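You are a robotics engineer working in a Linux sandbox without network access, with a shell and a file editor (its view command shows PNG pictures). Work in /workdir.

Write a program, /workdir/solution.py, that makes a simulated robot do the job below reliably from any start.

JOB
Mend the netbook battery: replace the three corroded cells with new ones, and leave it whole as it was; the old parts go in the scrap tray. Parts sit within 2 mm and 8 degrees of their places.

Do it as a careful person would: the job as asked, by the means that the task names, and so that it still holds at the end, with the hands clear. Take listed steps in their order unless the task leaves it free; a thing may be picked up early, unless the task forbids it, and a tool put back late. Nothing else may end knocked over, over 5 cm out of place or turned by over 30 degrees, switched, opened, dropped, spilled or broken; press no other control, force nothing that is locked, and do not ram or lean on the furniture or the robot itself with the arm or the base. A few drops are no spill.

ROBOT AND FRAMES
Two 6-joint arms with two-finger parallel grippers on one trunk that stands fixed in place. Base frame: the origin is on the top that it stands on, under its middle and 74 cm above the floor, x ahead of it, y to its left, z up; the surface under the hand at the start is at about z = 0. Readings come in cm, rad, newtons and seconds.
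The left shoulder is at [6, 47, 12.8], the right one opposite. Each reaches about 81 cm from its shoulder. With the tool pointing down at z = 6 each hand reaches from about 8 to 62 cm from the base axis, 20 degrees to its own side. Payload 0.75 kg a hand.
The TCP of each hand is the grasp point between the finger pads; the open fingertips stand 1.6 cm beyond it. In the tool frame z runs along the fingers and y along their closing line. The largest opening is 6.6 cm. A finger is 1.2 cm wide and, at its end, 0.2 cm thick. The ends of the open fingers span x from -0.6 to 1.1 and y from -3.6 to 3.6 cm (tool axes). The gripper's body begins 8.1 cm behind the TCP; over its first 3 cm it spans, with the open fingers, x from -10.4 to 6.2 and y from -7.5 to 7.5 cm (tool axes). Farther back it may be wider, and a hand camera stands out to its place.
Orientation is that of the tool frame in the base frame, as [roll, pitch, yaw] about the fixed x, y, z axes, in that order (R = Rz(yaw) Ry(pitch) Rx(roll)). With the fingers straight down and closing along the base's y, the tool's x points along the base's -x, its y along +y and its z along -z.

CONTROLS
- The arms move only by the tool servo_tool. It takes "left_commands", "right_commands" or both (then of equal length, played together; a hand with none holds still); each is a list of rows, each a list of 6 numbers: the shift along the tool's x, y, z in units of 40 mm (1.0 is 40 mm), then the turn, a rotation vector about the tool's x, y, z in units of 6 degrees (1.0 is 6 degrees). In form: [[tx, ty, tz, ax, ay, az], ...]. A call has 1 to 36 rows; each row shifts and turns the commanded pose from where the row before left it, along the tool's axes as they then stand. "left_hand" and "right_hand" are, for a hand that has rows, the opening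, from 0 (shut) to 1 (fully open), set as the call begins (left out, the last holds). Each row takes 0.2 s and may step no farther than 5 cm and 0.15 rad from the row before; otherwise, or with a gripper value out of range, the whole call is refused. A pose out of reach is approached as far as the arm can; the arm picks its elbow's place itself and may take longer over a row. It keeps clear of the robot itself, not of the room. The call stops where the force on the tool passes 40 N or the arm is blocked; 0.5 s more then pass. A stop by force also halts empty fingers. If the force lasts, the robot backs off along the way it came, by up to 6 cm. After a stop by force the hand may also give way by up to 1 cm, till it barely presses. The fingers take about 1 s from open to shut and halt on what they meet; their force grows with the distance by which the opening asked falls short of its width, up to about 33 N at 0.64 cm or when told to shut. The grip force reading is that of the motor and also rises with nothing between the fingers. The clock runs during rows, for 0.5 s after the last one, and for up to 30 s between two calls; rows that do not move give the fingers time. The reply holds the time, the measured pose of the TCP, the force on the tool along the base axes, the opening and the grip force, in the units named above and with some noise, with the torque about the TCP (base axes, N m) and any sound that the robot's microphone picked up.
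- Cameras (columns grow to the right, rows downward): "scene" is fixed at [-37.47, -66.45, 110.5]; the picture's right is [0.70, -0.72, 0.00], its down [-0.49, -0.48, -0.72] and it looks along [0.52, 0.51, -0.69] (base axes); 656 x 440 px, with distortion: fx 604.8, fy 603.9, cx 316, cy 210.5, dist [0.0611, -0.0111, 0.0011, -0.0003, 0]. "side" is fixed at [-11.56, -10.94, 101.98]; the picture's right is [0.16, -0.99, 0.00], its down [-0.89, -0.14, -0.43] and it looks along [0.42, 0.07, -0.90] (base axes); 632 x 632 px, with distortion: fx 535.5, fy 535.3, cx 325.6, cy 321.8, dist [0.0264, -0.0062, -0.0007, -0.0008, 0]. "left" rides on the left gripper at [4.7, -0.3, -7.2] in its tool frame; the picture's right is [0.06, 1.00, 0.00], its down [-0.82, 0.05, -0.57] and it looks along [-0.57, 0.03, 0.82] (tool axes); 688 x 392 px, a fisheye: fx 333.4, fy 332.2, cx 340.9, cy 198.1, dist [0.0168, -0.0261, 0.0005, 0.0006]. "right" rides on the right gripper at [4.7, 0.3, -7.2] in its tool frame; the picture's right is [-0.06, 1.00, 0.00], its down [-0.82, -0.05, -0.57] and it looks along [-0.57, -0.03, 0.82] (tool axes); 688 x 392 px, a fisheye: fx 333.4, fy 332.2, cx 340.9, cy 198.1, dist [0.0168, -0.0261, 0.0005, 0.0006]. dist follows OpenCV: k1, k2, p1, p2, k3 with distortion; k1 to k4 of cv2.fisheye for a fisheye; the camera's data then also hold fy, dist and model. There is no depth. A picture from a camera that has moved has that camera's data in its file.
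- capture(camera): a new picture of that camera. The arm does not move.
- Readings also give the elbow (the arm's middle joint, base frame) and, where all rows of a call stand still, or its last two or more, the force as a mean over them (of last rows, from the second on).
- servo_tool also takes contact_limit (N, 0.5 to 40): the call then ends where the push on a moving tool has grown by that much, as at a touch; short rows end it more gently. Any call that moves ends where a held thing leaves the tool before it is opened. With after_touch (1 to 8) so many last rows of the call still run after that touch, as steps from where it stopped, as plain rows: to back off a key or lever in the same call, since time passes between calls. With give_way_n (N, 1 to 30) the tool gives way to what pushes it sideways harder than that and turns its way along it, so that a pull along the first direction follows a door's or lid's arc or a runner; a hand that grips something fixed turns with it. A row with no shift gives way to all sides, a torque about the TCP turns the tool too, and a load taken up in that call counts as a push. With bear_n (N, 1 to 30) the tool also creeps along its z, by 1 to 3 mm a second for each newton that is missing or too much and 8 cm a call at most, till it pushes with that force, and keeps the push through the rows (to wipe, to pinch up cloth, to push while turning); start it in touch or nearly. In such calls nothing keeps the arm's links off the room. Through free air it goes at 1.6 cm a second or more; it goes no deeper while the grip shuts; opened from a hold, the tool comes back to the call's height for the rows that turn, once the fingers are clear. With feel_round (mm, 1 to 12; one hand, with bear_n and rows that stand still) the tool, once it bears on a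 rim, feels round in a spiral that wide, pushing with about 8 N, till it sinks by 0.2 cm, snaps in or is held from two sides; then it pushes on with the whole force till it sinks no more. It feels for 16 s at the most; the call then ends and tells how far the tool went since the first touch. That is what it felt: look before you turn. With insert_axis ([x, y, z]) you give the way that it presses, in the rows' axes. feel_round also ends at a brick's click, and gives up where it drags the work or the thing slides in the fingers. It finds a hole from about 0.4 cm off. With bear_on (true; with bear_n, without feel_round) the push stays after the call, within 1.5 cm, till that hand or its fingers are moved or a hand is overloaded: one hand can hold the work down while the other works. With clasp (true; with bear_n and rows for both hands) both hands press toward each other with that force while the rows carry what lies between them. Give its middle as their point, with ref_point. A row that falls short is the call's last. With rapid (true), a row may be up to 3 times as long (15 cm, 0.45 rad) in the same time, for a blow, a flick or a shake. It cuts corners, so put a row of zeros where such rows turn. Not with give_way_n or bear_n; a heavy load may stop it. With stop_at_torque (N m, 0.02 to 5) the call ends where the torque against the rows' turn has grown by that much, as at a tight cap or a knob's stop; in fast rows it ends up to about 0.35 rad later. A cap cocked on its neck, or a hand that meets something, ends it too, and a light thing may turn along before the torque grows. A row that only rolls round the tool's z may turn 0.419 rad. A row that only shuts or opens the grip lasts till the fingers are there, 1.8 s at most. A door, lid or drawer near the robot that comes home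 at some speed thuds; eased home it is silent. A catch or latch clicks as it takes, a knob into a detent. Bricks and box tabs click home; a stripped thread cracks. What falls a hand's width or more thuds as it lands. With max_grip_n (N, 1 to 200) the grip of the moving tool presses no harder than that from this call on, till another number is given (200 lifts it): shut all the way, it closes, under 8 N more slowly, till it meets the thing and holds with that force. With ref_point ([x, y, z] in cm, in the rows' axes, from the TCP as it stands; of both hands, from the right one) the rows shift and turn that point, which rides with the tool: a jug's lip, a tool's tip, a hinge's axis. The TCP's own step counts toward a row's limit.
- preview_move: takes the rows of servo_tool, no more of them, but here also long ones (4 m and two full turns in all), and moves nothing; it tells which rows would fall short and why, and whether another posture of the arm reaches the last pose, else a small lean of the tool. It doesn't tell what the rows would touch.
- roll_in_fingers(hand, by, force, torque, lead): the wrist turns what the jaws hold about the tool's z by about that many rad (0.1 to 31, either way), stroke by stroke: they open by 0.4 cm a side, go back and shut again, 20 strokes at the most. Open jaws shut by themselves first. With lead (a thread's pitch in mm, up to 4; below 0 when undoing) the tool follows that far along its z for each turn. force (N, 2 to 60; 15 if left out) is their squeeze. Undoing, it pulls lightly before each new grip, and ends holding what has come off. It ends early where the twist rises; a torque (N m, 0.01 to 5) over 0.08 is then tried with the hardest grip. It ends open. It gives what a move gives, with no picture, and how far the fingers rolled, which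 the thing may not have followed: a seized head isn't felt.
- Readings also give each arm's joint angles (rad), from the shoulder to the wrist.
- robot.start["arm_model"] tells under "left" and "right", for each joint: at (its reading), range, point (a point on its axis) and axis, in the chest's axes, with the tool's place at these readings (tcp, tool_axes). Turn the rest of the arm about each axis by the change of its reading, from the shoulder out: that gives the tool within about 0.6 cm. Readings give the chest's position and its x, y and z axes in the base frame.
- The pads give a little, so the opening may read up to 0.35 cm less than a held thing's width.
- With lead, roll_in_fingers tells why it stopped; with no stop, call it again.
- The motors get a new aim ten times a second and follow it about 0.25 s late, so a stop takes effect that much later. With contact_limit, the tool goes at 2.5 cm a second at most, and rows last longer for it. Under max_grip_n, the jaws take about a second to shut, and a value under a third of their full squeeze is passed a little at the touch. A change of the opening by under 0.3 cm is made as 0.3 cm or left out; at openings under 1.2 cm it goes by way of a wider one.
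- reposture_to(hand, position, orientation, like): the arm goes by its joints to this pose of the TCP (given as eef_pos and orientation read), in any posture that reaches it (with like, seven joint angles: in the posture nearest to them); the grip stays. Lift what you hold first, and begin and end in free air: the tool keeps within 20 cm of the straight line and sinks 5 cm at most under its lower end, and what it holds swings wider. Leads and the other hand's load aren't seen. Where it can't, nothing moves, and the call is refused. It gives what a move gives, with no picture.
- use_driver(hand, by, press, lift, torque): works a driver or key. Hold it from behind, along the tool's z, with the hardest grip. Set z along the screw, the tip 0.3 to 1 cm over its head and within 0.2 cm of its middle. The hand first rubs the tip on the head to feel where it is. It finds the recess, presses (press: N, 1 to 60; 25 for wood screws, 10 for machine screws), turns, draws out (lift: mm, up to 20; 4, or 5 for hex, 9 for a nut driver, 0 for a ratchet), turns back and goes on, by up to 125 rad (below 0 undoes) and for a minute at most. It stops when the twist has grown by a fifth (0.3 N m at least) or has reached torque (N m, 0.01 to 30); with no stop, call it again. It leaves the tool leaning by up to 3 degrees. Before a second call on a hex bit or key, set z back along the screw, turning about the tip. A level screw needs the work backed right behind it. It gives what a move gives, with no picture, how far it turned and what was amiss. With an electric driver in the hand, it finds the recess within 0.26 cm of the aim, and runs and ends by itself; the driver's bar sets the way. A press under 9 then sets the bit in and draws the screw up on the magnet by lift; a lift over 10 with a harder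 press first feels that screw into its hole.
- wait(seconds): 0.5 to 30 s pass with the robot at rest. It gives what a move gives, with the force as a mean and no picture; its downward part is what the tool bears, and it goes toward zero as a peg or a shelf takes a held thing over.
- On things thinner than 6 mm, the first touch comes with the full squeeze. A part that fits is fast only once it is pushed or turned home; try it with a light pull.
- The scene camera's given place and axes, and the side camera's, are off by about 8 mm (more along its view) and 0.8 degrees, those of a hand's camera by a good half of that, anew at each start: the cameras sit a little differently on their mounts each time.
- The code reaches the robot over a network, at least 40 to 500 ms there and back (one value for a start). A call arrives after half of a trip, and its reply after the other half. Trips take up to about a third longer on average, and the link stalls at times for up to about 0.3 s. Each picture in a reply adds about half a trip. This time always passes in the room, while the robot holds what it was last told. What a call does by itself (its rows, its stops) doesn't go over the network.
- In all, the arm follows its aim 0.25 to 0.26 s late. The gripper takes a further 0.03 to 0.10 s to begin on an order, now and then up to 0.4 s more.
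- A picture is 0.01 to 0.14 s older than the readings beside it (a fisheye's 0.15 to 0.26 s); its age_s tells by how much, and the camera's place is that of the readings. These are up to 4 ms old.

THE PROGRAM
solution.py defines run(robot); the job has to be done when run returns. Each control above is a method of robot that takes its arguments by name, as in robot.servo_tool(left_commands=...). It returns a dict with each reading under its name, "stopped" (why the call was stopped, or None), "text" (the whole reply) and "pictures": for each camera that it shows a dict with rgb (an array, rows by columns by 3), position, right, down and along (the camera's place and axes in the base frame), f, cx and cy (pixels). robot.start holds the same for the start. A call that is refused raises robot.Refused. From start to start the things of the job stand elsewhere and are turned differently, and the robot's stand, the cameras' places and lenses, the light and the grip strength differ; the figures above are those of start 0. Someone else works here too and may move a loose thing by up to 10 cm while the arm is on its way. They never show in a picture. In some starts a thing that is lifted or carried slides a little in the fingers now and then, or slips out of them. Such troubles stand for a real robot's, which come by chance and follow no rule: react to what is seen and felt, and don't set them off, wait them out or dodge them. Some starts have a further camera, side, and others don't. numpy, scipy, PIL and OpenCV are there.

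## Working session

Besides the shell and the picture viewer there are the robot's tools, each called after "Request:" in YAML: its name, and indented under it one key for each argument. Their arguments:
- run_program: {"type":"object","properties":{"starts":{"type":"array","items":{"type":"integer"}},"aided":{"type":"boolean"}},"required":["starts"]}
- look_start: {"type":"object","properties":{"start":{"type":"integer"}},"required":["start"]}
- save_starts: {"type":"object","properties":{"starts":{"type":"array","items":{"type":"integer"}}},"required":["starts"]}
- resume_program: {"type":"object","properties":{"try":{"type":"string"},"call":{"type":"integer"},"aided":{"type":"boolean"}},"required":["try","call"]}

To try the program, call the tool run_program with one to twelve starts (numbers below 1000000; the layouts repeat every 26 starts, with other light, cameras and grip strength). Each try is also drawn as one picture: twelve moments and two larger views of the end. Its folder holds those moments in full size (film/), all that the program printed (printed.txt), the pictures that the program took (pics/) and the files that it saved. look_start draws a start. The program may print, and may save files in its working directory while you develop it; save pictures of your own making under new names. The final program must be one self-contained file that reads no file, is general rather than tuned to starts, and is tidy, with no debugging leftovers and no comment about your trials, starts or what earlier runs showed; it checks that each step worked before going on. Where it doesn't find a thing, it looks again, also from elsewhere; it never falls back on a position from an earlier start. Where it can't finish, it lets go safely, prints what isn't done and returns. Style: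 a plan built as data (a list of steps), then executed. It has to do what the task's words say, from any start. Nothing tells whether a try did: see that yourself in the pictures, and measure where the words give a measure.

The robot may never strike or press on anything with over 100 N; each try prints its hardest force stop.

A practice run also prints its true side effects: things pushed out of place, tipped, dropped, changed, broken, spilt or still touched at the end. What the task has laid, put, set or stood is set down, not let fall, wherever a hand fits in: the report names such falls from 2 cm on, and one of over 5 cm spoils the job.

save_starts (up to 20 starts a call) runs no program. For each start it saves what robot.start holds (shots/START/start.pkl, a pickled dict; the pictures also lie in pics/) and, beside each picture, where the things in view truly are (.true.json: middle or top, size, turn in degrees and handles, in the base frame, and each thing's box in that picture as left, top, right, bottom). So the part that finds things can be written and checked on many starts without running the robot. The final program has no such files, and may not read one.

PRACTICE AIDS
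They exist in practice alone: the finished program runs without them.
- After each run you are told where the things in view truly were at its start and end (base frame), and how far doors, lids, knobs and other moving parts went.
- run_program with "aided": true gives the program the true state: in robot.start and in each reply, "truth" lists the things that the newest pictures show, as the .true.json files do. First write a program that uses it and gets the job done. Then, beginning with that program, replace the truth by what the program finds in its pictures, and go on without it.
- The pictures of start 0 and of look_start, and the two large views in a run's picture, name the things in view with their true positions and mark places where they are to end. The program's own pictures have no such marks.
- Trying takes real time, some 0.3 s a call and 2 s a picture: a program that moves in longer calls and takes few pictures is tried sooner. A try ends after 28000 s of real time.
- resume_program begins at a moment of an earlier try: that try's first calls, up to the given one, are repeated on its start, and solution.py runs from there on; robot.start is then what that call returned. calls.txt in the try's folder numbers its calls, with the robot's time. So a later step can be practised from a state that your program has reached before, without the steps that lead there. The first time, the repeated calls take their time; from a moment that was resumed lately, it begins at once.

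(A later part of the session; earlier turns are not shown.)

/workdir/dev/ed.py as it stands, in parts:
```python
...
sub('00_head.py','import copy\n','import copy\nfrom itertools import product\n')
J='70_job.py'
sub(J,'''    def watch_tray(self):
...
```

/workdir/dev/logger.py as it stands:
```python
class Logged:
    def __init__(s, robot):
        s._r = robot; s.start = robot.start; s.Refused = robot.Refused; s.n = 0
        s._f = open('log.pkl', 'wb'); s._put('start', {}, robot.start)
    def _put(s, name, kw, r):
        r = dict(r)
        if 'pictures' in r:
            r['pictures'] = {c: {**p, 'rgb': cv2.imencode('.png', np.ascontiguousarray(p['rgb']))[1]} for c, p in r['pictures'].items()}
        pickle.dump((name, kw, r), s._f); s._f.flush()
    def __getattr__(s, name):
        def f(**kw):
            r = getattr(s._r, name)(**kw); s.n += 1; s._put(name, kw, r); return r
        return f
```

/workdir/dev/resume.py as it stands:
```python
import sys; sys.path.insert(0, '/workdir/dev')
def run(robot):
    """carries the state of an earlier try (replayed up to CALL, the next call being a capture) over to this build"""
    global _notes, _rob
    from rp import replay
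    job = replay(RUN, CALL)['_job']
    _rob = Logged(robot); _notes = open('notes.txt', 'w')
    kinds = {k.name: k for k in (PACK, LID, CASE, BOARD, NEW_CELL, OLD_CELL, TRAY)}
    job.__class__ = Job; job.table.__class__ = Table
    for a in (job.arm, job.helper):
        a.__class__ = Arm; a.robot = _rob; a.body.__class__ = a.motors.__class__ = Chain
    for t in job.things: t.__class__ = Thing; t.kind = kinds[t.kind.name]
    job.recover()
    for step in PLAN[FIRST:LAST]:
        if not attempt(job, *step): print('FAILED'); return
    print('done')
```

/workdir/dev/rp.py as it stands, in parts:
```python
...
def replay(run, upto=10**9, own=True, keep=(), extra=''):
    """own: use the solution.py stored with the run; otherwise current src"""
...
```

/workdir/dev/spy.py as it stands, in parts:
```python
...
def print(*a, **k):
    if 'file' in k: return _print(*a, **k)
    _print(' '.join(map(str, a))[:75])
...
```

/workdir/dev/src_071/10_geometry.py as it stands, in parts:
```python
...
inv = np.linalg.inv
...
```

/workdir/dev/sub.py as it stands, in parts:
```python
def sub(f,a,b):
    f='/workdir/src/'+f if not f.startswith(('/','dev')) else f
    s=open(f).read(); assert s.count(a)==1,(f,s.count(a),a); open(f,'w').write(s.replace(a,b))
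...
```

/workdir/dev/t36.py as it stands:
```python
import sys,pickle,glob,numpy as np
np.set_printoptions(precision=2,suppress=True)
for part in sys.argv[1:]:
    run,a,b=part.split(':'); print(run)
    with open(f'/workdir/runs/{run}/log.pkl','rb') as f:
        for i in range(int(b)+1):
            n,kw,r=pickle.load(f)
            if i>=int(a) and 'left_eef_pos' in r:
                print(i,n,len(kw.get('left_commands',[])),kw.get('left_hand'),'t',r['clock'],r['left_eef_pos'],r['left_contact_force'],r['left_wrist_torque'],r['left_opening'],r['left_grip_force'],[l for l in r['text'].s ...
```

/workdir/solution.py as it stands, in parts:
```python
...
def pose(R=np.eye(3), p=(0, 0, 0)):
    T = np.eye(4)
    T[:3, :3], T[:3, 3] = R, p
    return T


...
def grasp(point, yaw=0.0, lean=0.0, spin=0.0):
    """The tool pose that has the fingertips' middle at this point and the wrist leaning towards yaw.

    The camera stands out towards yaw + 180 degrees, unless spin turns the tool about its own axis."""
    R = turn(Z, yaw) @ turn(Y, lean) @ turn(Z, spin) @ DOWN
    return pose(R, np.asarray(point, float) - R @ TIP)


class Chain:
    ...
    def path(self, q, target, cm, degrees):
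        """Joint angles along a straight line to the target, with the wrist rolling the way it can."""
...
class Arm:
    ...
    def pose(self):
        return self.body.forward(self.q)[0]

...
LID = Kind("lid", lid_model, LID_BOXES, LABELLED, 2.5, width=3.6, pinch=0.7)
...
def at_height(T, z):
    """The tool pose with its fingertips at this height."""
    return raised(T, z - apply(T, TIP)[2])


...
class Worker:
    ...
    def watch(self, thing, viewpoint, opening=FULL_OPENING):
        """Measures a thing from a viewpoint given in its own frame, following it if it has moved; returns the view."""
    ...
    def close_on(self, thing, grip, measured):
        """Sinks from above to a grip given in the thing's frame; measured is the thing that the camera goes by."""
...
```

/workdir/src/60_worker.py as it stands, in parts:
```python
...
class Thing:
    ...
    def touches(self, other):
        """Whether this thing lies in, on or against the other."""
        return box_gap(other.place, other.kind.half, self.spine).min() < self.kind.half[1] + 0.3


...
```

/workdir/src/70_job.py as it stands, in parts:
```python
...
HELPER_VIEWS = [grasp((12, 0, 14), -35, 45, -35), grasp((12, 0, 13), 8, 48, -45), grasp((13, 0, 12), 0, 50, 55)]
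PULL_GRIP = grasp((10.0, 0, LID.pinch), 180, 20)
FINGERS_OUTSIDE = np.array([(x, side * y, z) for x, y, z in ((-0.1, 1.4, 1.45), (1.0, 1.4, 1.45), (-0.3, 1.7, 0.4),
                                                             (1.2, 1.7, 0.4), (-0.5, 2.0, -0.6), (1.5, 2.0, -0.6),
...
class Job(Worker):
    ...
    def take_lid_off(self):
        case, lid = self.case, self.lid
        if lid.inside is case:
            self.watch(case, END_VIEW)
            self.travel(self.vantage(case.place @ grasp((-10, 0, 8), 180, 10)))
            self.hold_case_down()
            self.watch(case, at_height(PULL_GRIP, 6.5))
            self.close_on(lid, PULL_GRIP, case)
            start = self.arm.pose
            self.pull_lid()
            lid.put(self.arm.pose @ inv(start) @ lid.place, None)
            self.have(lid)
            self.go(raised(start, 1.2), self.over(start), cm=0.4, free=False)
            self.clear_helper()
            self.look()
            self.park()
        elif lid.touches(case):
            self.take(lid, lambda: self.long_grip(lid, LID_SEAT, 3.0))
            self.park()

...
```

```bash
cd /workdir; python3 - <<'E'
import sys; sys.path.insert(0,'/workdir/dev')
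from sub import *
sub('70_job.py','''PULL_GRIP = grasp((10.0, 0, LID.pinch), 180, 20)
''','''HANDS_APART = 64  # degrees between the two hands as the lid is pulled
''')
sub('70_job.py','''            self.watch(case, at_height(PULL_GRIP, 6.5))
            self.close_on(lid, PULL_GRIP, case)
''','''            lean = max(20, HANDS_APART - np.degrees(np.arccos(-self.helper.pose[2, 2])))
            grip = grasp((10.0, 0, LID.pinch), 180, lean)
            self.watch(case, at_height(grip, 6.5))
            self.close_on(lid, grip, case)
''')
E
grep -n PULL_GRIP src/*.py dev/spy.py dev/logger.py dev/resume.py; awk 'length>120' src/*.py; dev/mk.sh; python3 -c "import ast;ast.parse(open('/workdir/solution.py').read())"
```

```text
(no output)
```

Request:
run_program:
  starts: [200023,600067,999112,314,325,340,351,309,310,311,312,313]

```text
start 200023: the program ran to its end; ended at 559 s after 369 calls; force stops 0; side effects: none; picture: runs/076_start200023/film.png
truly, at the start (base frame, cm): green cell middle [37.9, 22.6, 0.9], turned -83.0 degrees; green cell middle [24.4, 5.8, 0.9], turned 118.0 degrees; green cell middle [10.1, 23.6, 0.9], turned 30.0 degrees; battery lid middle [30.6, 18.0, 2.2], turned -90.0 degrees; scrap tray top [29.7, -7.5, 0.4], turned -59.0 degrees; cell rest middle [32.6, 41.5, 0.7], turned -90.0 degrees; battery case middle [30.6, 18.0, 1.4], turned -90.0 degrees
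truly, at the end (base frame, cm): green cell middle [31.0, 17.2, 1.2], turned -89.0 degrees; green cell middle [31.2, 10.3, 1.2], turned -89.0 degrees; green cell middle [30.9, 24.1, 1.1], turned -89.0 degrees; battery lid middle [31.0, 17.2, 2.2], turned -89.0 degrees; corroded cell middle [30.4, -7.1, 1.3], turned -59.0 degrees; corroded cell middle [32.8, -5.7, 1.3], turned -59.0 degrees; corroded cell middle [26.6, -9.3, 1.3], turned -58.0 degrees; scrap tray top [29.8, -7.5, 0.4], turned -59.0 degrees; cell rest middle [32.6, 41.5, 0.7], turned -90.0 degrees; battery case middle [31.0, 17.2, 1.4], turned -89.0 degrees; scrap tray middle [29.8, -7.5, 1.2], turned -59.0 degrees; battery leaflet middle [59.8, 8.8, 13.3], turned -89.0 degrees
The battery is mended.

start 600067: the program ran to its end; ended at 592 s after 340 calls; force stops 0; side effects: none; picture: runs/076_start600067/film.png
truly, at the start (base frame, cm): green cell middle [22.1, 45.5, 0.9], turned 42.0 degrees; green cell middle [21.8, 29.6, 0.9], turned -31.0 degrees; green cell middle [50.0, 34.1, 0.9], turned -162.0 degrees; battery lid middle [30.6, 18.0, 2.2], turned -90.0 degrees; scrap tray top [21.9, -6.6, 0.4], turned -101.0 degrees; cell rest middle [32.6, 41.5, 0.7], turned -90.0 degrees; battery case middle [30.6, 18.0, 1.4], turned -90.0 degrees; battery leaflet middle [56.0, 6.8, 13.3], turned -104.0 degrees
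truly, at the end (base frame, cm): green cell middle [30.7, 24.9, 1.2], turned -89.0 degrees; green cell middle [31.0, 11.0, 1.2], turned -89.0 degrees; green cell middle [30.8, 18.0, 1.2], turned -89.0 degrees; battery lid middle [30.8, 17.9, 2.2], turned -89.0 degrees; corroded cell middle [21.7, -6.7, 1.3], turned -101.0 degrees; corroded cell middle [24.8, -7.3, 1.3], turned -101.0 degrees; corroded cell middle [18.4, -6.2, 1.3], turned -101.0 degrees; scrap tray top [21.9, -6.6, 0.4], turned -101.0 degrees; battery case middle [30.8, 17.9, 1.4], turned -89.0 degrees; cell rest middle [32.6, 41.5, 0.7], turned -90.0 degrees; scrap tray middle [21.9, -6.6, 1.2], turned -101.0 degrees; battery leaflet middle [56.0, 6.8, 13.3], turned -104.0 degrees
The battery is mended.

start 999112: the program ran to its end; ended at 529 s after 367 calls; force stops 0; side effects: none; picture: runs/076_start999112/film.png
truly, at the start (base frame, cm): green cell middle [49.5, 22.7, 0.9], turned -99.0 degrees; green cell middle [46.9, 33.1, 0.9], turned 164.0 degrees; green cell middle [42.6, 49.9, 0.9], turned -22.0 degrees; battery lid middle [35.6, 18.0, 2.2], turned -90.0 degrees; scrap tray top [41.3, -8.9, 0.4], turned -96.0 degrees; cell rest middle [37.6, 41.5, 0.7], turned -90.0 degrees; battery case middle [35.6, 18.0, 1.4], turned -90.0 degrees; scrap tray middle [41.3, -8.9, 1.2], turned -96.0 degrees
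truly, at the end (base frame, cm): green cell middle [35.8, 11.1, 1.2], turned -90.0 degrees; green cell middle [35.8, 18.1, 1.1], turned -90.0 degrees; green cell middle [35.8, 25.0, 1.2], turned -90.0 degrees; battery lid middle [35.8, 18.1, 2.2], turned -90.0 degrees; corroded cell middle [46.8, -9.7, 1.3], turned -96.0 degrees; corroded cell middle [41.3, -9.0, 1.3], turned -96.0 degrees; corroded cell middle [39.1, -8.2, 1.3], turned -85.0 degrees; scrap tray top [41.5, -9.3, 0.4], turned -96.0 degrees; battery case middle [35.8, 18.1, 1.4], turned -90.0 degrees; cell rest middle [37.6, 41.5, 0.7], turned -90.0 degrees; scrap tray middle [41.5, -9.3, 1.2], turned -96.0 degrees
The battery is mended.

start 314: the program ran to its end; ended at 599 s after 357 calls; force stops 0; side effects: none; picture: runs/076_start314/film.png
truly, at the start (base frame, cm): green cell middle [37.5, 20.9, 0.9], turned -126.0 degrees; green cell middle [18.3, 18.5, 0.9], turned -30.0 degrees; green cell middle [22.1, 26.7, 0.9], turned 52.0 degrees; battery lid middle [30.6, 18.0, 2.2], turned -90.0 degrees; scrap tray top [21.7, -6.1, 0.4], turned -67.0 degrees; cell rest middle [32.6, 41.5, 0.7], turned -90.0 degrees; battery case middle [30.6, 18.0, 1.4], turned -90.0 degrees; battery leaflet middle [53.7, 9.4, 13.3], turned -95.0 degrees
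truly, at the end (base frame, cm): green cell middle [30.8, 10.7, 1.2], turned -90.0 degrees; green cell middle [30.9, 24.6, 1.2], turned -90.0 degrees; green cell middle [30.9, 17.6, 1.2], turned -90.0 degrees; battery lid middle [30.8, 17.7, 2.2], turned -90.0 degrees; corroded cell middle [21.4, -6.4, 1.3], turned -67.0 degrees; corroded cell middle [24.7, -4.5, 1.3], turned -67.0 degrees; corroded cell middle [18.5, -7.6, 1.3], turned -67.0 degrees; scrap tray top [21.7, -6.2, 0.4], turned -67.0 degrees; cell rest middle [32.6, 41.5, 0.7], turned -90.0 degrees; battery case middle [30.8, 17.7, 1.4], turned -90.0 degrees; scrap tray middle [21.7, -6.2, 1.2], turned -67.0 degrees; battery leaflet middle [53.7, 9.4, 13.3], turned -95.0 degrees
The battery is mended.

start 325: the program ran to its end; ended at 474 s after 334 calls; force stops 0; side effects: none; picture: runs/076_start325/film.png
truly, at the start (base frame, cm): green cell middle [22.1, 45.5, 0.9], turned 42.0 degrees; green cell middle [21.8, 29.6, 0.9], turned -31.0 degrees; green cell middle [50.0, 34.1, 0.9], turned -162.0 degrees; battery lid middle [30.6, 18.0, 2.2], turned -90.0 degrees; scrap tray top [21.9, -6.6, 0.4], turned -101.0 degrees; cell rest middle [32.6, 41.5, 0.7], turned -90.0 degrees; battery case middle [30.6, 18.0, 1.4], turned -90.0 degrees; battery leaflet middle [56.0, 6.8, 13.3], turned -104.0 degrees
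truly, at the end (base frame, cm): green cell middle [30.7, 24.7, 1.1], turned -89.0 degrees; green cell middle [31.0, 10.9, 1.2], turned -89.0 degrees; green cell middle [30.8, 17.8, 1.2], turned -89.0 degrees; battery lid middle [30.8, 17.8, 2.2], turned -89.0 degrees; corroded cell middle [22.4, -6.7, 1.3], turned -100.0 degrees; corroded cell middle [25.0, -7.3, 1.3], turned -102.0 degrees; corroded cell middle [18.6, -6.2, 1.3], turned -100.0 degrees; scrap tray top [21.9, -6.6, 0.4], turned -101.0 degrees; battery case middle [30.8, 17.8, 1.4], turned -89.0 degrees; cell rest middle [32.6, 41.5, 0.7], turned -90.0 degrees; scrap tray middle [21.9, -6.6, 1.2], turned -101.0 degrees; battery leaflet middle [56.0, 6.8, 13.3], turned -104.0 degrees
The battery is mended.

start 340: the program ran to its end; ended at 723 s after 355 calls; force stops 0; side effects: none; picture: runs/076_start340/film.png
truly, at the start (base frame, cm): green cell middle [37.5, 20.9, 0.9], turned -126.0 degrees; green cell middle [18.3, 18.5, 0.9], turned -30.0 degrees; green cell middle [22.1, 26.7, 0.9], turned 52.0 degrees; battery lid middle [30.6, 18.0, 2.2], turned -90.0 degrees; scrap tray top [21.7, -6.1, 0.4], turned -67.0 degrees; cell rest middle [32.6, 41.5, 0.7], turned -90.0 degrees; battery case middle [30.6, 18.0, 1.4], turned -90.0 degrees; battery leaflet middle [53.7, 9.4, 13.3], turned -95.0 degrees
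truly, at the end (base frame, cm): green cell middle [30.6, 10.4, 1.2], turned -90.0 degrees; green cell middle [30.7, 17.3, 1.2], turned -90.0 degrees; green cell middle [30.6, 24.2, 1.2], turned -90.0 degrees; battery lid middle [30.6, 17.2, 2.2], turned -90.0 degrees; corroded cell middle [22.0, -6.1, 1.3], turned -66.0 degrees; corroded cell middle [24.9, -5.0, 1.3], turned -66.0 degrees; corroded cell middle [18.9, -7.4, 1.3], turned -67.0 degrees; scrap tray top [21.8, -6.1, 0.4], turned -67.0 degrees; cell rest middle [32.6, 41.5, 0.7], turned -90.0 degrees; battery case middle [30.6, 17.2, 1.4], turned -90.0 degrees; scrap tray middle [21.8, -6.1, 1.2], turned -67.0 degrees; battery leaflet middle [53.7, 9.4, 13.3], turned -95.0 degrees
The battery is mended.

start 351: the program ran to its end; ended at 585 s after 340 calls; force stops 0; side effects: none; picture: runs/076_start351/film.png
truly, at the start (base frame, cm): green cell middle [22.1, 45.5, 0.9], turned 42.0 degrees; green cell middle [21.8, 29.6, 0.9], turned -31.0 degrees; green cell middle [50.0, 34.1, 0.9], turned -162.0 degrees; battery lid middle [30.6, 18.0, 2.2], turned -90.0 degrees; scrap tray top [21.9, -6.6, 0.4], turned -101.0 degrees; cell rest middle [32.6, 41.5, 0.7], turned -90.0 degrees; battery case middle [30.6, 18.0, 1.4], turned -90.0 degrees
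truly, at the end (base frame, cm): green cell middle [31.0, 24.8, 1.1], turned -89.0 degrees; green cell middle [31.1, 11.0, 1.2], turned -90.0 degrees; green cell middle [31.1, 17.9, 1.2], turned -90.0 degrees; battery lid middle [31.1, 17.9, 2.2], turned -90.0 degrees; corroded cell middle [21.9, -6.6, 1.3], turned -112.0 degrees; corroded cell middle [25.2, -7.5, 1.3], turned -101.0 degrees; corroded cell middle [19.3, -6.3, 1.3], turned -101.0 degrees; scrap tray top [21.9, -6.6, 0.4], turned -101.0 degrees; battery case middle [31.1, 17.9, 1.4], turned -90.0 degrees; cell rest middle [32.6, 41.5, 0.7], turned -90.0 degrees; scrap tray middle [21.9, -6.6, 1.2], turned -101.0 degrees; battery leaflet middle [56.0, 6.8, 13.3], turned -104.0 degrees
The battery is mended.

start 309: the program ran to its end; ended at 416 s after 254 calls; force stops 1, the hardest at 40 N; side effects: none; picture: runs/076_start309/film.png
truly, at the start (base frame, cm): green cell middle [48.9, 52.4, 0.9], turned -119.0 degrees; green cell middle [43.7, 19.2, 0.9], turned 159.0 degrees; green cell middle [27.6, 11.2, 0.9], turned 9.0 degrees; battery lid middle [35.6, 18.0, 2.2], turned -90.0 degrees; scrap tray top [39.2, -8.7, 0.4], turned -129.0 degrees; cell rest middle [37.6, 41.5, 0.7], turned -90.0 degrees; battery case middle [35.6, 18.0, 1.4], turned -90.0 degrees; battery leaflet middle [61.8, 23.7, 13.3], turned -83.0 degrees; scrap tray middle [39.2, -8.7, 1.2], turned -129.0 degrees
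truly, at the end (base frame, cm): protection board middle [36.0, 17.6, 2.6], turned -89.0 degrees; green cell middle [48.9, 52.4, 0.9], turned -119.0 degrees; green cell middle [43.7, 19.2, 0.9], turned 159.0 degrees; green cell middle [27.6, 11.0, 0.9], turned 9.0 degrees; battery lid middle [32.2, 21.9, 2.0], turned -89.0 degrees; corroded cell middle [35.8, 24.5, 1.2], turned -89.0 degrees; corroded cell middle [35.9, 17.6, 1.2], turned -89.0 degrees; corroded cell middle [36.0, 10.7, 1.2], turned -89.0 degrees; scrap tray top [39.2, -8.7, 0.4], turned -129.0 degrees; battery case middle [35.9, 17.6, 1.4], turned -89.0 degrees; cell rest middle [37.6, 41.5, 0.7], turned -90.0 degrees; scrap tray middle [39.2, -8.7, 1.2], turned -129.0 degrees; battery leaflet middle [61.8, 23.7, 13.3], turned -83.0 degrees
take the lid off: the lid slipped out of the fingers
take the lid off: the arm was stopped
lift the board out: the case is not to be found
lift the board out: the case is not to be found
lift the board out: the case is not to be found
lift the board out: the case is not to be found
lift the board out: the case cannot be measured
lift the board out: the case is not to be found
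Not done: lift the board out; put corroded cell 1 in the scrap tray; put co

start 310: the program ran to its end; ended at 563 s after 332 calls; force stops 0; side effects: none; picture: runs/076_start310/film.png
truly, at the start (base frame, cm): green cell middle [38.3, 26.4, 0.9], turned -163.0 degrees; green cell middle [15.1, 23.7, 0.9], turned -20.0 degrees; green cell middle [39.9, 15.3, 0.9], turned 143.0 degrees; battery lid middle [30.6, 18.0, 2.2], turned -90.0 degrees; scrap tray top [34.4, -10.7, 0.4], turned -67.0 degrees; cell rest middle [32.6, 41.5, 0.7], turned -90.0 degrees; battery case middle [30.6, 18.0, 1.4], turned -90.0 degrees; battery leaflet middle [58.1, 30.8, 13.3], turned -81.0 degrees; scrap tray middle [34.4, -10.7, 1.2], turned -67.0 degrees
truly, at the end (base frame, cm): green cell middle [30.5, 17.9, 1.2], turned -88.0 degrees; green cell middle [30.4, 24.8, 1.2], turned -89.0 degrees; green cell middle [30.7, 10.9, 1.2], turned -89.0 degrees; battery lid middle [30.5, 17.9, 2.2], turned -89.0 degrees; corroded cell middle [35.0, -10.6, 1.3], turned -67.0 degrees; corroded cell middle [31.1, -11.6, 1.3], turned -77.0 degrees; corroded cell middle [38.4, -9.1, 1.3], turned -67.0 degrees; scrap tray top [34.4, -10.7, 0.4], turned -67.0 degrees; battery case middle [30.5, 17.9, 1.4], turned -89.0 degrees; cell rest middle [32.6, 41.5, 0.7], turned -90.0 degrees; scrap tray middle [34.4, -10.7, 1.2], turned -67.0 degrees; battery leaflet middle [58.1, 30.8, 13.3], turned -81.0 degrees
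The battery is mended.

start 311: the program ran to its end; ended at 533 s after 365 calls; force stops 0; side effects: none; picture: runs/076_start311/film.png
truly, at the start (base frame, cm): green cell middle [14.2, 33.2, 0.9], turned 59.0 degrees; green cell middle [39.3, 19.0, 0.9], turned -114.0 degrees; green cell middle [39.4, 31.6, 0.9], turned 1.0 degrees; battery lid middle [30.6, 18.0, 2.2], turned -90.0 degrees; scrap tray top [35.4, -11.0, 0.4], turned -130.0 degrees; scrap tray middle [35.4, -11.0, 1.2], turned -130.0 degrees; battery case middle [30.6, 18.0, 1.4], turned -90.0 degrees; cell rest middle [32.6, 41.5, 0.7], turned -90.0 degrees; battery leaflet middle [56.5, 21.1, 13.3], turned -87.0 degrees
truly, at the end (base frame, cm): green cell middle [31.0, 24.3, 1.2], turned -89.0 degrees; green cell middle [31.2, 10.5, 1.2], turned -89.0 degrees; green cell middle [31.1, 17.4, 1.2], turned -89.0 degrees; battery lid middle [31.1, 17.4, 2.2], turned -89.0 degrees; corroded cell middle [35.5, -9.5, 1.3], turned -125.0 degrees; corroded cell middle [37.0, -11.7, 1.3], turned -128.0 degrees; corroded cell middle [32.8, -9.4, 1.3], turned -112.0 degrees; scrap tray top [35.3, -10.9, 0.4], turned -129.0 degrees; cell rest middle [32.6, 41.5, 0.7], turned -90.0 degrees; battery case middle [31.1, 17.4, 1.4], turned -89.0 degrees; scrap tray middle [35.3, -10.9, 1.2], turned -129.0 degrees; battery leaflet middle [56.5, 21.1, 13.3], turned -87.0 degrees
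The battery is mended.

start 312: the program ran to its end; ended at 719 s after 392 calls; force stops 0; side effects: none; picture: runs/076_start312/film.png
truly, at the start (base frame, cm): green cell middle [36.2, 26.8, 0.9], turned 53.0 degrees; green cell middle [17.1, 20.0, 0.9], turned -59.0 degrees; green cell middle [17.7, 31.1, 0.9], turned -153.0 degrees; battery lid middle [25.6, 18.0, 2.2], turned -90.0 degrees; scrap tray top [25.5, -5.8, 0.4], turned -118.0 degrees; scrap tray middle [25.5, -5.8, 1.2], turned -118.0 degrees; battery case middle [25.6, 18.0, 1.4], turned -90.0 degrees; cell rest middle [27.6, 41.5, 0.7], turned -90.0 degrees; battery leaflet middle [56.0, 8.8, 13.3], turned -94.0 degrees
truly, at the end (base frame, cm): green cell middle [25.4, 17.7, 1.2], turned -89.0 degrees; green cell middle [25.5, 10.8, 1.1], turned -90.0 degrees; green cell middle [25.4, 24.6, 1.2], turned -90.0 degrees; battery lid middle [25.4, 17.7, 2.2], turned -90.0 degrees; corroded cell middle [24.9, -5.7, 1.3], turned -118.0 degrees; corroded cell middle [28.2, -7.3, 1.3], turned -118.0 degrees; corroded cell middle [22.4, -4.3, 1.3], turned -118.0 degrees; scrap tray top [25.5, -5.8, 0.4], turned -118.0 degrees; cell rest middle [27.6, 41.5, 0.7], turned -90.0 degrees; battery case middle [25.4, 17.7, 1.4], turned -90.0 degrees; scrap tray middle [25.5, -5.8, 1.2], turned -118.0 degrees; battery leaflet middle [56.0, 8.8, 13.3], turned -94.0 degrees
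The battery is mended.

start 313: the program ran to its end; ended at 717 s after 390 calls; force stops 0; side effects: none; picture: runs/076_start313/film.png
truly, at the start (base frame, cm): green cell middle [25.7, 35.4, 0.9], turned -139.0 degrees; green cell middle [27.4, 20.0, 0.9], turned 59.0 degrees; green cell middle [11.5, 28.5, 0.9], turned 61.0 degrees; battery lid middle [20.6, 18.0, 2.2], turned -90.0 degrees; scrap tray top [23.5, -10.0, 0.4], turned -59.0 degrees; cell rest middle [25.4, 43.0, 0.7], turned -82.0 degrees; battery leaflet middle [49.1, 15.0, 13.3], turned -95.0 degrees; battery case middle [20.6, 18.0, 1.4], turned -90.0 degrees; scrap tray middle [23.5, -10.0, 1.2], turned -59.0 degrees
truly, at the end (base frame, cm): green cell middle [20.7, 24.5, 1.1], turned -89.0 degrees; green cell middle [20.8, 10.7, 1.2], turned -89.0 degrees; green cell middle [20.7, 17.6, 1.2], turned -89.0 degrees; battery lid middle [20.7, 17.6, 2.2], turned -89.0 degrees; corroded cell middle [22.5, -10.2, 1.3], turned 122.0 degrees; corroded cell middle [26.3, -8.5, 1.3], turned -58.0 degrees; corroded cell middle [20.8, -11.9, 1.3], turned -58.0 degrees; scrap tray top [23.5, -10.0, 0.4], turned -59.0 degrees; cell rest middle [25.4, 43.0, 0.7], turned -82.0 degrees; battery case middle [20.7, 17.6, 1.4], turned -89.0 degrees; battery leaflet middle [49.1, 15.0, 13.3], turned -95.0 degrees; scrap tray middle [23.5, -10.0, 1.2], turned -59.0 degrees
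lay new cell 2 in, red end to plus: the new cell slipped out of the fingers
The battery is mended.
```

```bash
cd /workdir; sed -n 12,70p runs/076_start309/notes.txt | cut -c1-220; python3 dev/t36.py 076_start309:55:82
```

```text
[45]   refit battery OK (36.04 18.66 -0.00 y-89.0 p0.0) sh 1.00 iv 0.59 n 170 sd [0.02 0.02 0.04] d [ 0.03  0.03 -0.   -0.02 -0.01  0.03]
[46]    settle l z 3.85 [-0.12  0.01  0.    0.39]
[47]   refit battery OK (36.02 18.66 -0.05 y-89.0 p0.0) sh 1.00 iv 0.47 n 134 sd [0.02 0.02 0.03] d [-0.01 -0.02 -0.04 -0.01  0.    0.02]
[48]    settle l z 3.60 [-0.08 -0.02 -0.03  0.03]
[50]    grip (0,) 3.48
[51]    push l 3.5 tip [36.2   8.71  1.51] [-0.1  0.9  3.6]  True
[52]    push r -3.0 tip [36.01  6.55  0.83] [-2.7 -1.4 20.5]  True
[53]    push l 3.5 tip [36.2   8.7   1.52] [1.5 1.2 0.1]  True
[54]    push r -3.0 tip [36.02  6.54  0.81] [ 0.   1.9 22.7]  True
[55]    push l 3.5 tip [36.2   8.69  1.53] [ 1.6 -0.2 -3.2]  True
[56]    push r -3.0 tip [36.02  6.52  0.82] [ 3.8  4.5 28. ]  True
[57]    push l 3.5 tip [36.2   8.66  1.55] [-4.1  5.8 -9.5]  True
[58]    push l 3.5 tip [36.26  8.6   1.66] [ 3.8  0.5 -5.5] heard: pop True
[63]   hold lid w 3.48 sh 0.74 iv 0.36 n 88 sd [0.03 0.03 0.07] d [-0.   -0.02  0.08  0.05 -0.16  0.04]
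[64]    STOP left stopped in row 7 (left hand): the held thing left the tool; the commanded pose is now the measured one []
[64] TROUBLE the lid slipped out of the fingers ['take_lid_off:1630', 'park:1434', 'travel:1176', 'go:1141', 'check_hold:1118']
[64] RECOVER
[65]    grip (0.37,) 0.4
[68]   recognise lid True (32.01 22.62 0.62 y-88.0 p0.1)
[68] STEP take the lid off t 138
[70]   refit lid OK (31.84 22.48 0.94 y-88.2 p-0.2) sh 1.00 iv 1.00 n 116 sd [0.03 0.06 0.06] d [ 0.14 -0.31  0.18 -2.09  0.37  0.05]
[73]    settle l z 3.40 [-0.01  0.43 -0.72  0.55]
[74]   refit lid OK (31.86 22.47 0.91 y-88.2 p-0.1) sh 0.80 iv 0.83 n 193 sd [0.01 0.01 0.02] d [ 0.01  0.03 -0.01 -0.05 -0.13 -0.07]
[77]    STOP left stopped in row 3 (left hand): the force on the tool passed its limit at 40 N (the readings are from after the stop); the commanded pose is now the measured one []
[77]    settle l z 3.21 [-0.04  0.38 -0.99  0.56]
[77] TROUBLE the arm was stopped ['take_lid_off:1632', 'take:1393', 'close_on:1341', 'settle:1150']
[77] RECOVER
[78] STEP take the lid off t 154
[78] STEP lift the board out t 154
[81]   refit case OK (36.30 18.23 -0.00 y-88.2 p0.0) sh 0.64 iv 0.86 n 115 sd [0.02 0.01 0.05] d [ 0.44  0.27 -0.   -0.01 -0.08  0.81]
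[83]   refit case FAIL (36.30 18.23 -0.00 y-88.2 p0.0) sh 0.53 iv 0.57 n 60 sd [0.14 0.02 0.1 ] d [ 0.06  0.01  0.   -0.01 -0.   -0.01]
[85]   recognise case False (36.30 18.23 -0.00 y-88.2 p0.0)
[87]   recognise case True (36.28 18.23 -0.03 y-88.1 p0.0)
[89]   refit case FAIL (36.28 18.23 -0.03 y-88.1 p0.0) sh 0.51 iv 0.59 n 60 sd [0.15 0.02 0.11] d [ 0.03  0.02 -0.   -0.02 -0.01 -0.13]
[91]   recognise case False (36.28 18.23 -0.03 y-88.1 p0.0)
[93]   recognise case False (36.28 18.23 -0.03 y-88.1 p0.0)
[95]   recognise case False (36.28 18.23 -0.03 y-88.1 p0.0)
[97]   recognise case False (36.28 18.23 -0.03 y-88.1 p0.0)
[99]   recognise case False (36.28 18.23 -0.03 y-88.1 p0.0)
[101]   recognise case False (36.28 18.23 -0.03 y-88.1 p0.0)
[103]   recognise case False (36.28 18.23 -0.03 y-88.1 p0.0)
[105]   recognise case False (36.28 18.23 -0.03 y-88.1 p0.0)
[107]   recognise case False (36.28 18.23 -0.03 y-88.1 p0.0)
[109]   recognise case False (36.28 18.23 -0.03 y-88.1 p0.0)
[109] TROUBLE the case is not to be found ['lift_board_out:1638', 'take:1390', 'watch:1294', 'find:1282']
[109] RECOVER
[109] STEP lift the board out t 199
[111]   refit case OK (36.29 18.24 -0.00 y-88.2 p0.0) sh 0.65 iv 0.88 n 119 sd [0.03 0.01 0.05] d [-0.01  0.02 -0.   -0.01 -0.06 -0.13]
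[113]   refit case FAIL (36.29 18.24 -0.00 y-88.2 p0.0) sh 0.53 iv 0.59 n 62 sd [0.14 0.02 0.11] d [ 0.05  0.02  0.   -0.01  0.01  0.02]
[115]   recognise case False (36.29 18.24 -0.00 y-88.2 p0.0)
[117]   recognise case False (36.29 18.24 -0.00 y-88.2 p0.0)
[119]   recognise case False (36.29 18.24 -0.00 y-88.2 p0.0)
[121]   recognise case False (36.29 18.24 -0.00 y-88.2 p0.0)
[123]   recognise case False (36.29 18.24 -0.00 y-88.2 p0.0)
[125]   recognise case False (36.29 18.24 -0.00 y-88.2 p0.0)
[127]   recognise case False (36.29 18.24 -0.00 y-88.2 p0.0)
[129]   recognise case False (36.29 18.24 -0.00 y-88.2 p0.0)
[131]   recognise case False (36.29 18.24 -0.00 y-88.2 p0.0)
[133]   recognise case False (36.29 18.24 -0.00 y-88.2 p0.0)
076_start309
55 servo_tool 2 None t 114.0 [35.86, 8.99, 3.31] [1.6, -0.2, -3.2] [0.43, 0.02, -0.17] 3.48 33.0 []
56 servo_tool 0 None t 115.4 [35.86, 8.98, 3.32] [2.3, -0.4, -3.5] [0.36, 0.18, -0.23] 3.48 32.7 []
57 servo_tool 2 None t 116.7 [35.86, 8.97, 3.33] [-4.1, 5.8, -9.5] [0.1, -0.37, -0.1] 3.48 32.2 []
58 servo_tool 2 None t 118.0 [35.93, 8.92, 3.44] [3.8, 0.5, -5.5] [0.59, 0.27, -0.35] 3.48 33.3 ['heard: pop']
59 servo_tool 10 None t 120.9 [35.85, 8.99, 6.39] [3.2, -5.3, -6.5] [-0.05, -0.04, 0.0] 3.48 32.9 []
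60 servo_tool 0 None t 122.8 [35.89, 8.96, 6.43] [4.3, -4.0, -5.7] [-0.05, -0.07, 0.02] 3.48 32.4 []
61 servo_tool 0 None t 124.4 [35.9, 8.95, 6.48] [4.1, -4.8, -5.7] [-0.03, -0.05, 0.01] 3.48 32.6 []
62 servo_tool 0 None t 128.9 [35.92, 8.92, 6.6] [3.3, -4.2, -4.5] [-0.05, -0.05, 0.03] 3.48 32.3 []
64 servo_tool 9 None t 132.3 [27.42, 17.06, 6.32] [1.9, -0.5, 1.2] [0.12, 0.29, -0.06] 0.0 22.7 []
65 servo_tool 3 0.05606060606060606 t 134.0 [27.38, 17.01, 6.34] [1.0, -2.9, -0.4] [0.1, -0.09, -0.07] 0.4 0.1 []
66 servo_tool 4 None t 135.7 [27.36, 16.94, 7.82] [0.4, 0.7, -8.1] [-0.27, -0.25, 0.12] 0.4 0.0 []
67 servo_tool 7 1.0 t 138.0 [26.71, 20.43, 19.66] [0.4, -1.4, -7.8] [-0.31, -0.13, 0.01] 6.57 0.1 []
69 servo_tool 7 1.0 t 141.3 [32.71, 18.98, 7.94] [-11.9, 7.8, -0.1] [-0.03, -0.36, 0.09] 6.57 0.0 []
71 servo_tool 6 0.6969696969696969 t 144.0 [33.95, 18.6, 5.95] [-13.1, 9.7, 16.1] [0.06, -0.52, 0.01] 4.38 0.2 []
72 servo_tool 3 0.6969696969696969 t 145.5 [33.95, 18.58, 5.93] [0.8, -1.3, 24.2] [-0.2, -0.19, -0.04] 4.37 0.2 []
73 servo_tool 3 0.6969696969696969 t 147.0 [33.95, 18.59, 5.92] [-1.4, -1.0, 27.6] [-0.26, -0.22, 0.0] 4.36 0.1 []
75 servo_tool 4 None t 149.3 [33.97, 18.62, 5.9] [8.8, -7.9, 35.3] [0.16, -0.18, -0.16] 4.26 0.0 []
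76 servo_tool 3 None t 150.8 [33.97, 18.63, 5.9] [-1.8, -1.3, 36.7] [-0.18, -0.76, 0.11] 4.26 0.0 []
77 servo_tool 3 None t 152.2 [33.89, 18.63, 6.0] [-4.8, 3.1, 1.7] [-0.07, -0.41, 0.06] 4.5 0.0 []
78 servo_tool 5 None t 154.1 [33.9, 19.37, 6.38] [-6.9, 3.5, -4.3] [-0.26, -0.29, 0.14] 4.21 0.1 []
79 servo_tool 4 None t 155.8 [34.09, 20.06, 6.81] [-2.9, 2.4, -5.1] [-0.24, -0.24, 0.1] 4.21 0.0 []
80 servo_tool 7 1.0 t 158.1 [35.86, 9.22, 9.74] [0.3, 0.6, -4.4] [0.17, 0.32, 0.02] 6.6 0.0 []
82 servo_tool 5 0.6681818181818182 t 160.7 [35.44, 18.37, 7.32] [11.7, -10.4, -1.6] [0.3, 0.21, -0.07] 4.39 0.1 []
```

View /workdir/runs/076_start309/film.png

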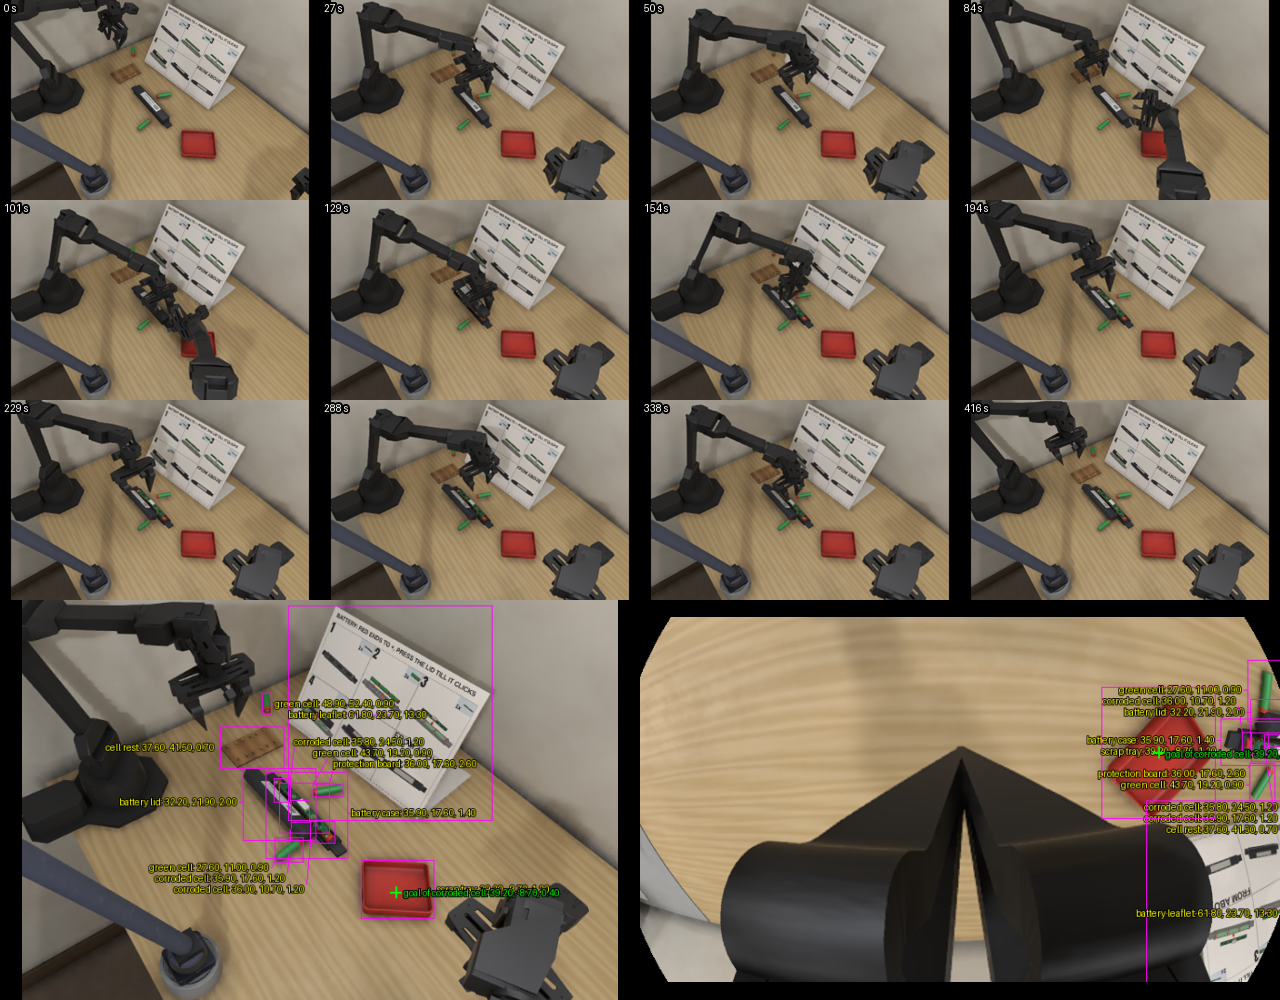

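```bash
cd /workdir; python3 dev/rp.py 076_start309 68,70,74,81,83,87 0.9 0,0,688,392 3 2>&1 | tail -1; python3 - <<'E'
import sys; sys.path.insert(0,'/workdir/dev')
from rp import *
import numpy as np
from scipy.spatial.transform import Rotation as Ro
for upto in (68,70,74,80):
    G=replay('076_start309',upto); j=G['_job']
    T=np.linalg.inv(j.case.place)@j.lid.place
    print(upto,T[:3,3].round(2),np.degrees(Ro.from_matrix(T[:3,:3]).as_euler('xyz')).round(1),j.lid.touches(j.case))
E
```

```text
log ends
take the lid off: the lid slipped out of the fingers
log ends
68 [-4.02 -3.94  0.67] [-31.2  -0.1   1. ] True
take the lid off: the lid slipped out of the fingers
log ends
70 [-3.89 -4.11  0.99] [-33.3   0.2   0.8] False
take the lid off: the lid slipped out of the fingers
log ends
74 [-3.87 -4.09  0.96] [-33.4   0.1   0.8] False
take the lid off: the lid slipped out of the fingers
take the lid off: the arm was stopped
log ends
80 [-3.87 -4.09  0.96] [-33.4   0.1   0.8] False
```

View /workdir/view/a.png

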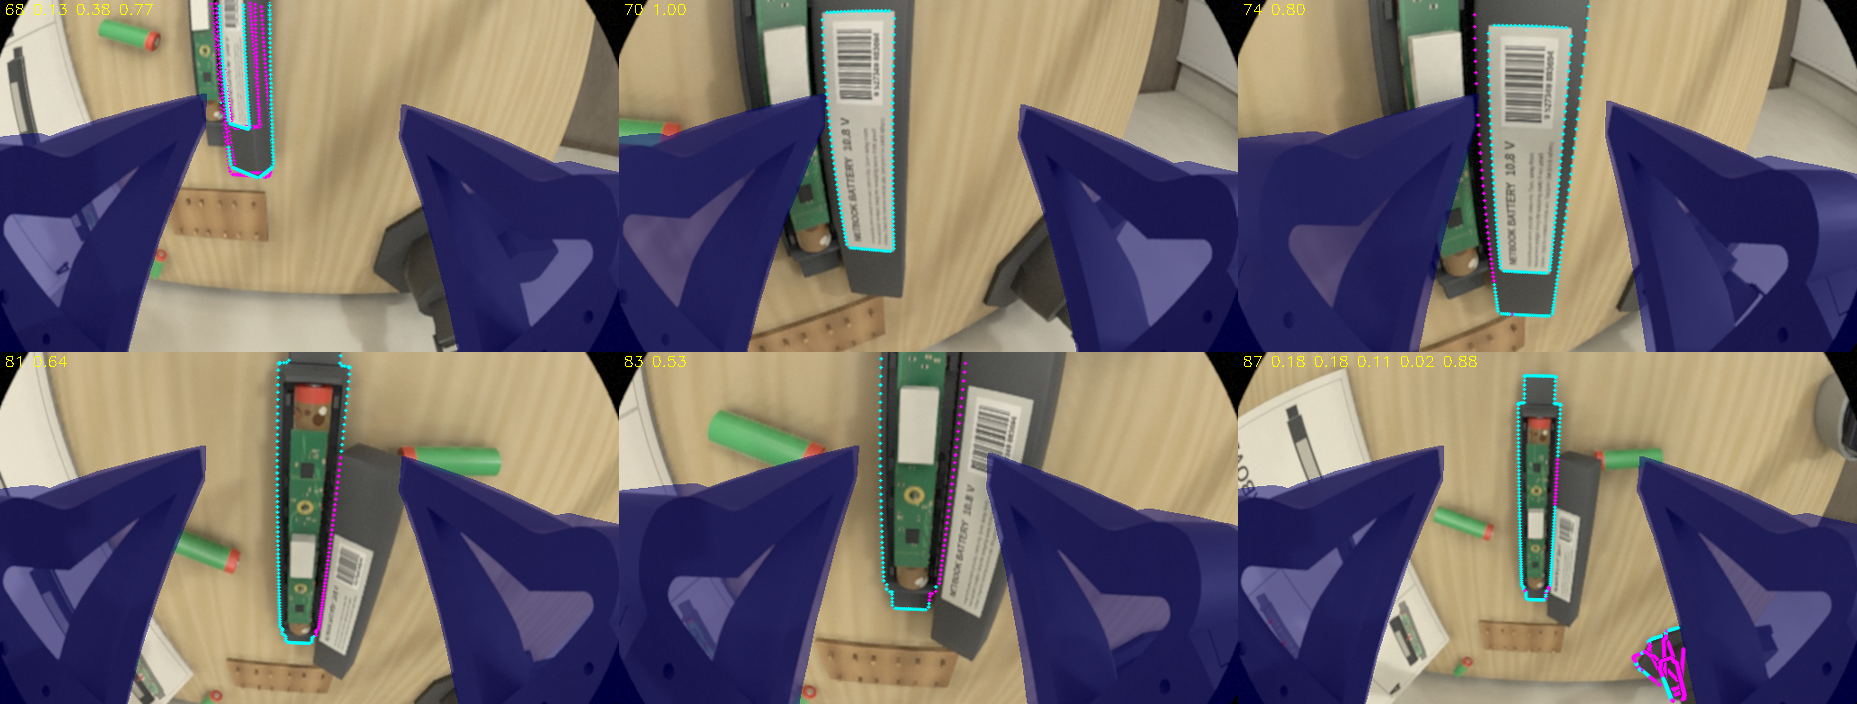

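```bash
cd /workdir; ls dev/fault*; for f in dev/fault*.py; do echo "== $f"; head -3 $f; done; cat $(ls dev/fault*.py | tail -1); grep -l 'the lid slipped' runs/*/printed.txt | wc -l; for f in $(grep -l 'the lid slipped' runs/0[3-7]*/printed.txt); do d=$(dirname $f); echo "$(basename $d) $(grep -c SEED $d/solution.py) $(grep -c . $f) $(tail -1 $f | cut -c1-60) | $(grep -h 'lid slipped' $f | cut -d: -f1 | tr '\n' ';')"; done
```

```text
dev/fault.py
dev/fault2.py
dev/fault3.py
== dev/fault.py
_F = {'n': 0, 'k': None, 'rng': None}
_go = Worker.go
def _faulty_go(s, *a, **k):
== dev/fault2.py
# drops each thing once, right over its seat
_F = {'armed': False, 'rng': None}
_go = Worker.go
== dev/fault3.py
# drops cells on their way, where they pass close by the case, the tray, the lid, the board or another cell
_F = {'armed': False, 'rng': None}
_go = Worker.go
# drops cells on their way, where they pass close by the case, the tray, the lid, the board or another cell
_F = {'armed': False, 'rng': None}
_go = Worker.go
def _faulty_go(s, *a, **k):
    if s.held and _F['armed'] and s.held.kind.boxes is CELL_BOXES and apart(s.arm.pose, a[0]) > 2:
        path = [s.arm.body.forward(q)[0] for q in s.arm.body.path(s.arm.q, a[0], 0.2, 2)]
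        def near(T):
            c = (T @ s.hold)[:3, 3]
            gaps = [box_gap(o.place, o.kind.half, [c])[0] for o in s.things if o is not s.held and not o.inside]
            return 0.2 < min(gaps) < 1.6 and (T @ s.hold)[2, 3] > 3.5
        spots = [T for T in path if near(T)]
        if spots and _F['rng'].random() < 0.7:
            _F['armed'] = False
            _go(s, spots[_F['rng'].integers(len(spots))], **k)
            note('DROP', s.held.kind.name, _p(s.arm.pose @ s.hold))
            s.arm.play([s.arm.aim] * 3, s.held.kind.width + 1.2); s.arm.play([s.arm.aim] * 3, 0)
            s.check_hold()
    _go(s, *a, **k)
Worker.go = _faulty_go
_attempt2 = attempt
def attempt(job, title, action, *a):
    if _F['rng'] is None: _F['rng'] = np.random.default_rng(int(abs(job.arm.read_pose[0, 3]) * 100) + SEED)
    _F['armed'] = True
    return _attempt2(job, title, action, *a)
31
030_start105 2 7 The battery is mended. | put the lid on;
030_start110 2 9 The battery is mended. | take the lid off;put the lid on;
030_start116 2 8 The battery is mended. | put the lid on;
030_start119 2 10 Not done: put the lid on; press the lid till it clicks; look | put the lid on;
031_start106 2 10 The battery is mended. | take the lid off;put the lid on;
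031_start113 2 13 Not done: put the lid on; press the lid till it clicks; look | take the lid off;put the lid on;
031_start121 2 8 Not done: put the lid on; press the lid till it clicks; look | take the lid off;
031_start123 2 8 The battery is mended. | put the lid on;
035_start148 0 2 The battery is mended. | put the lid on;
038_start167 0 3 The battery is mended. | take the lid off;
048_start204 2 8 Not done: put corroded cell 2 in the scrap tray; put corrode | take the lid off;
048_start207 2 5 Not done: take the lid off; lift the board out; put corroded | take the lid off;
048_start211 2 10 The battery is mended. | take the lid off;put the lid on;
048_start214 2 10 The battery is mended. | take the lid off;put the lid on;
048_start222 2 8 Not done: lay new cell 1 in, red end to plus; lay new cell 2 | take the lid off;
048_start226 2 6 Not done: lift the board out; put corroded cell 1 in the scr | take the lid off;
049_start204 2 5 Not done: take the lid off; lift the board out; put corroded | take the lid off;
049_start207 2 8 The battery is mended. | take the lid off;put the lid on;
049_start211 2 8 The battery is mended. | take the lid off;put the lid on;
049_start214 2 8 The battery is mended. | take the lid off;put the lid on;
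049_start219 2 8 The battery is mended. | take the lid off;put the lid on;
049_start222 2 7 The battery is mended. | take the lid off;put the lid on;
050_start204 2 58 AssertionError: 75 | take the lid off;
051_start204 0 6 done | take the lid off;
052_start222 0 6 done | take the lid off;
053_start230 0 2 The battery is mended. | put the lid on;
056_start233 2 10 Not done: put corroded cell 3 in the scrap tray; read the po | take the lid off;
060_start256 0 2 The battery is mended. | put the lid on;
073_start291 0 2 The battery is mended. | put the lid on;
075_start700078 0 2 The battery is mended. | put the lid on;
076_start309 0 9 Not done: lift the board out; put corroded cell 1 in the scr | take the lid off;
```

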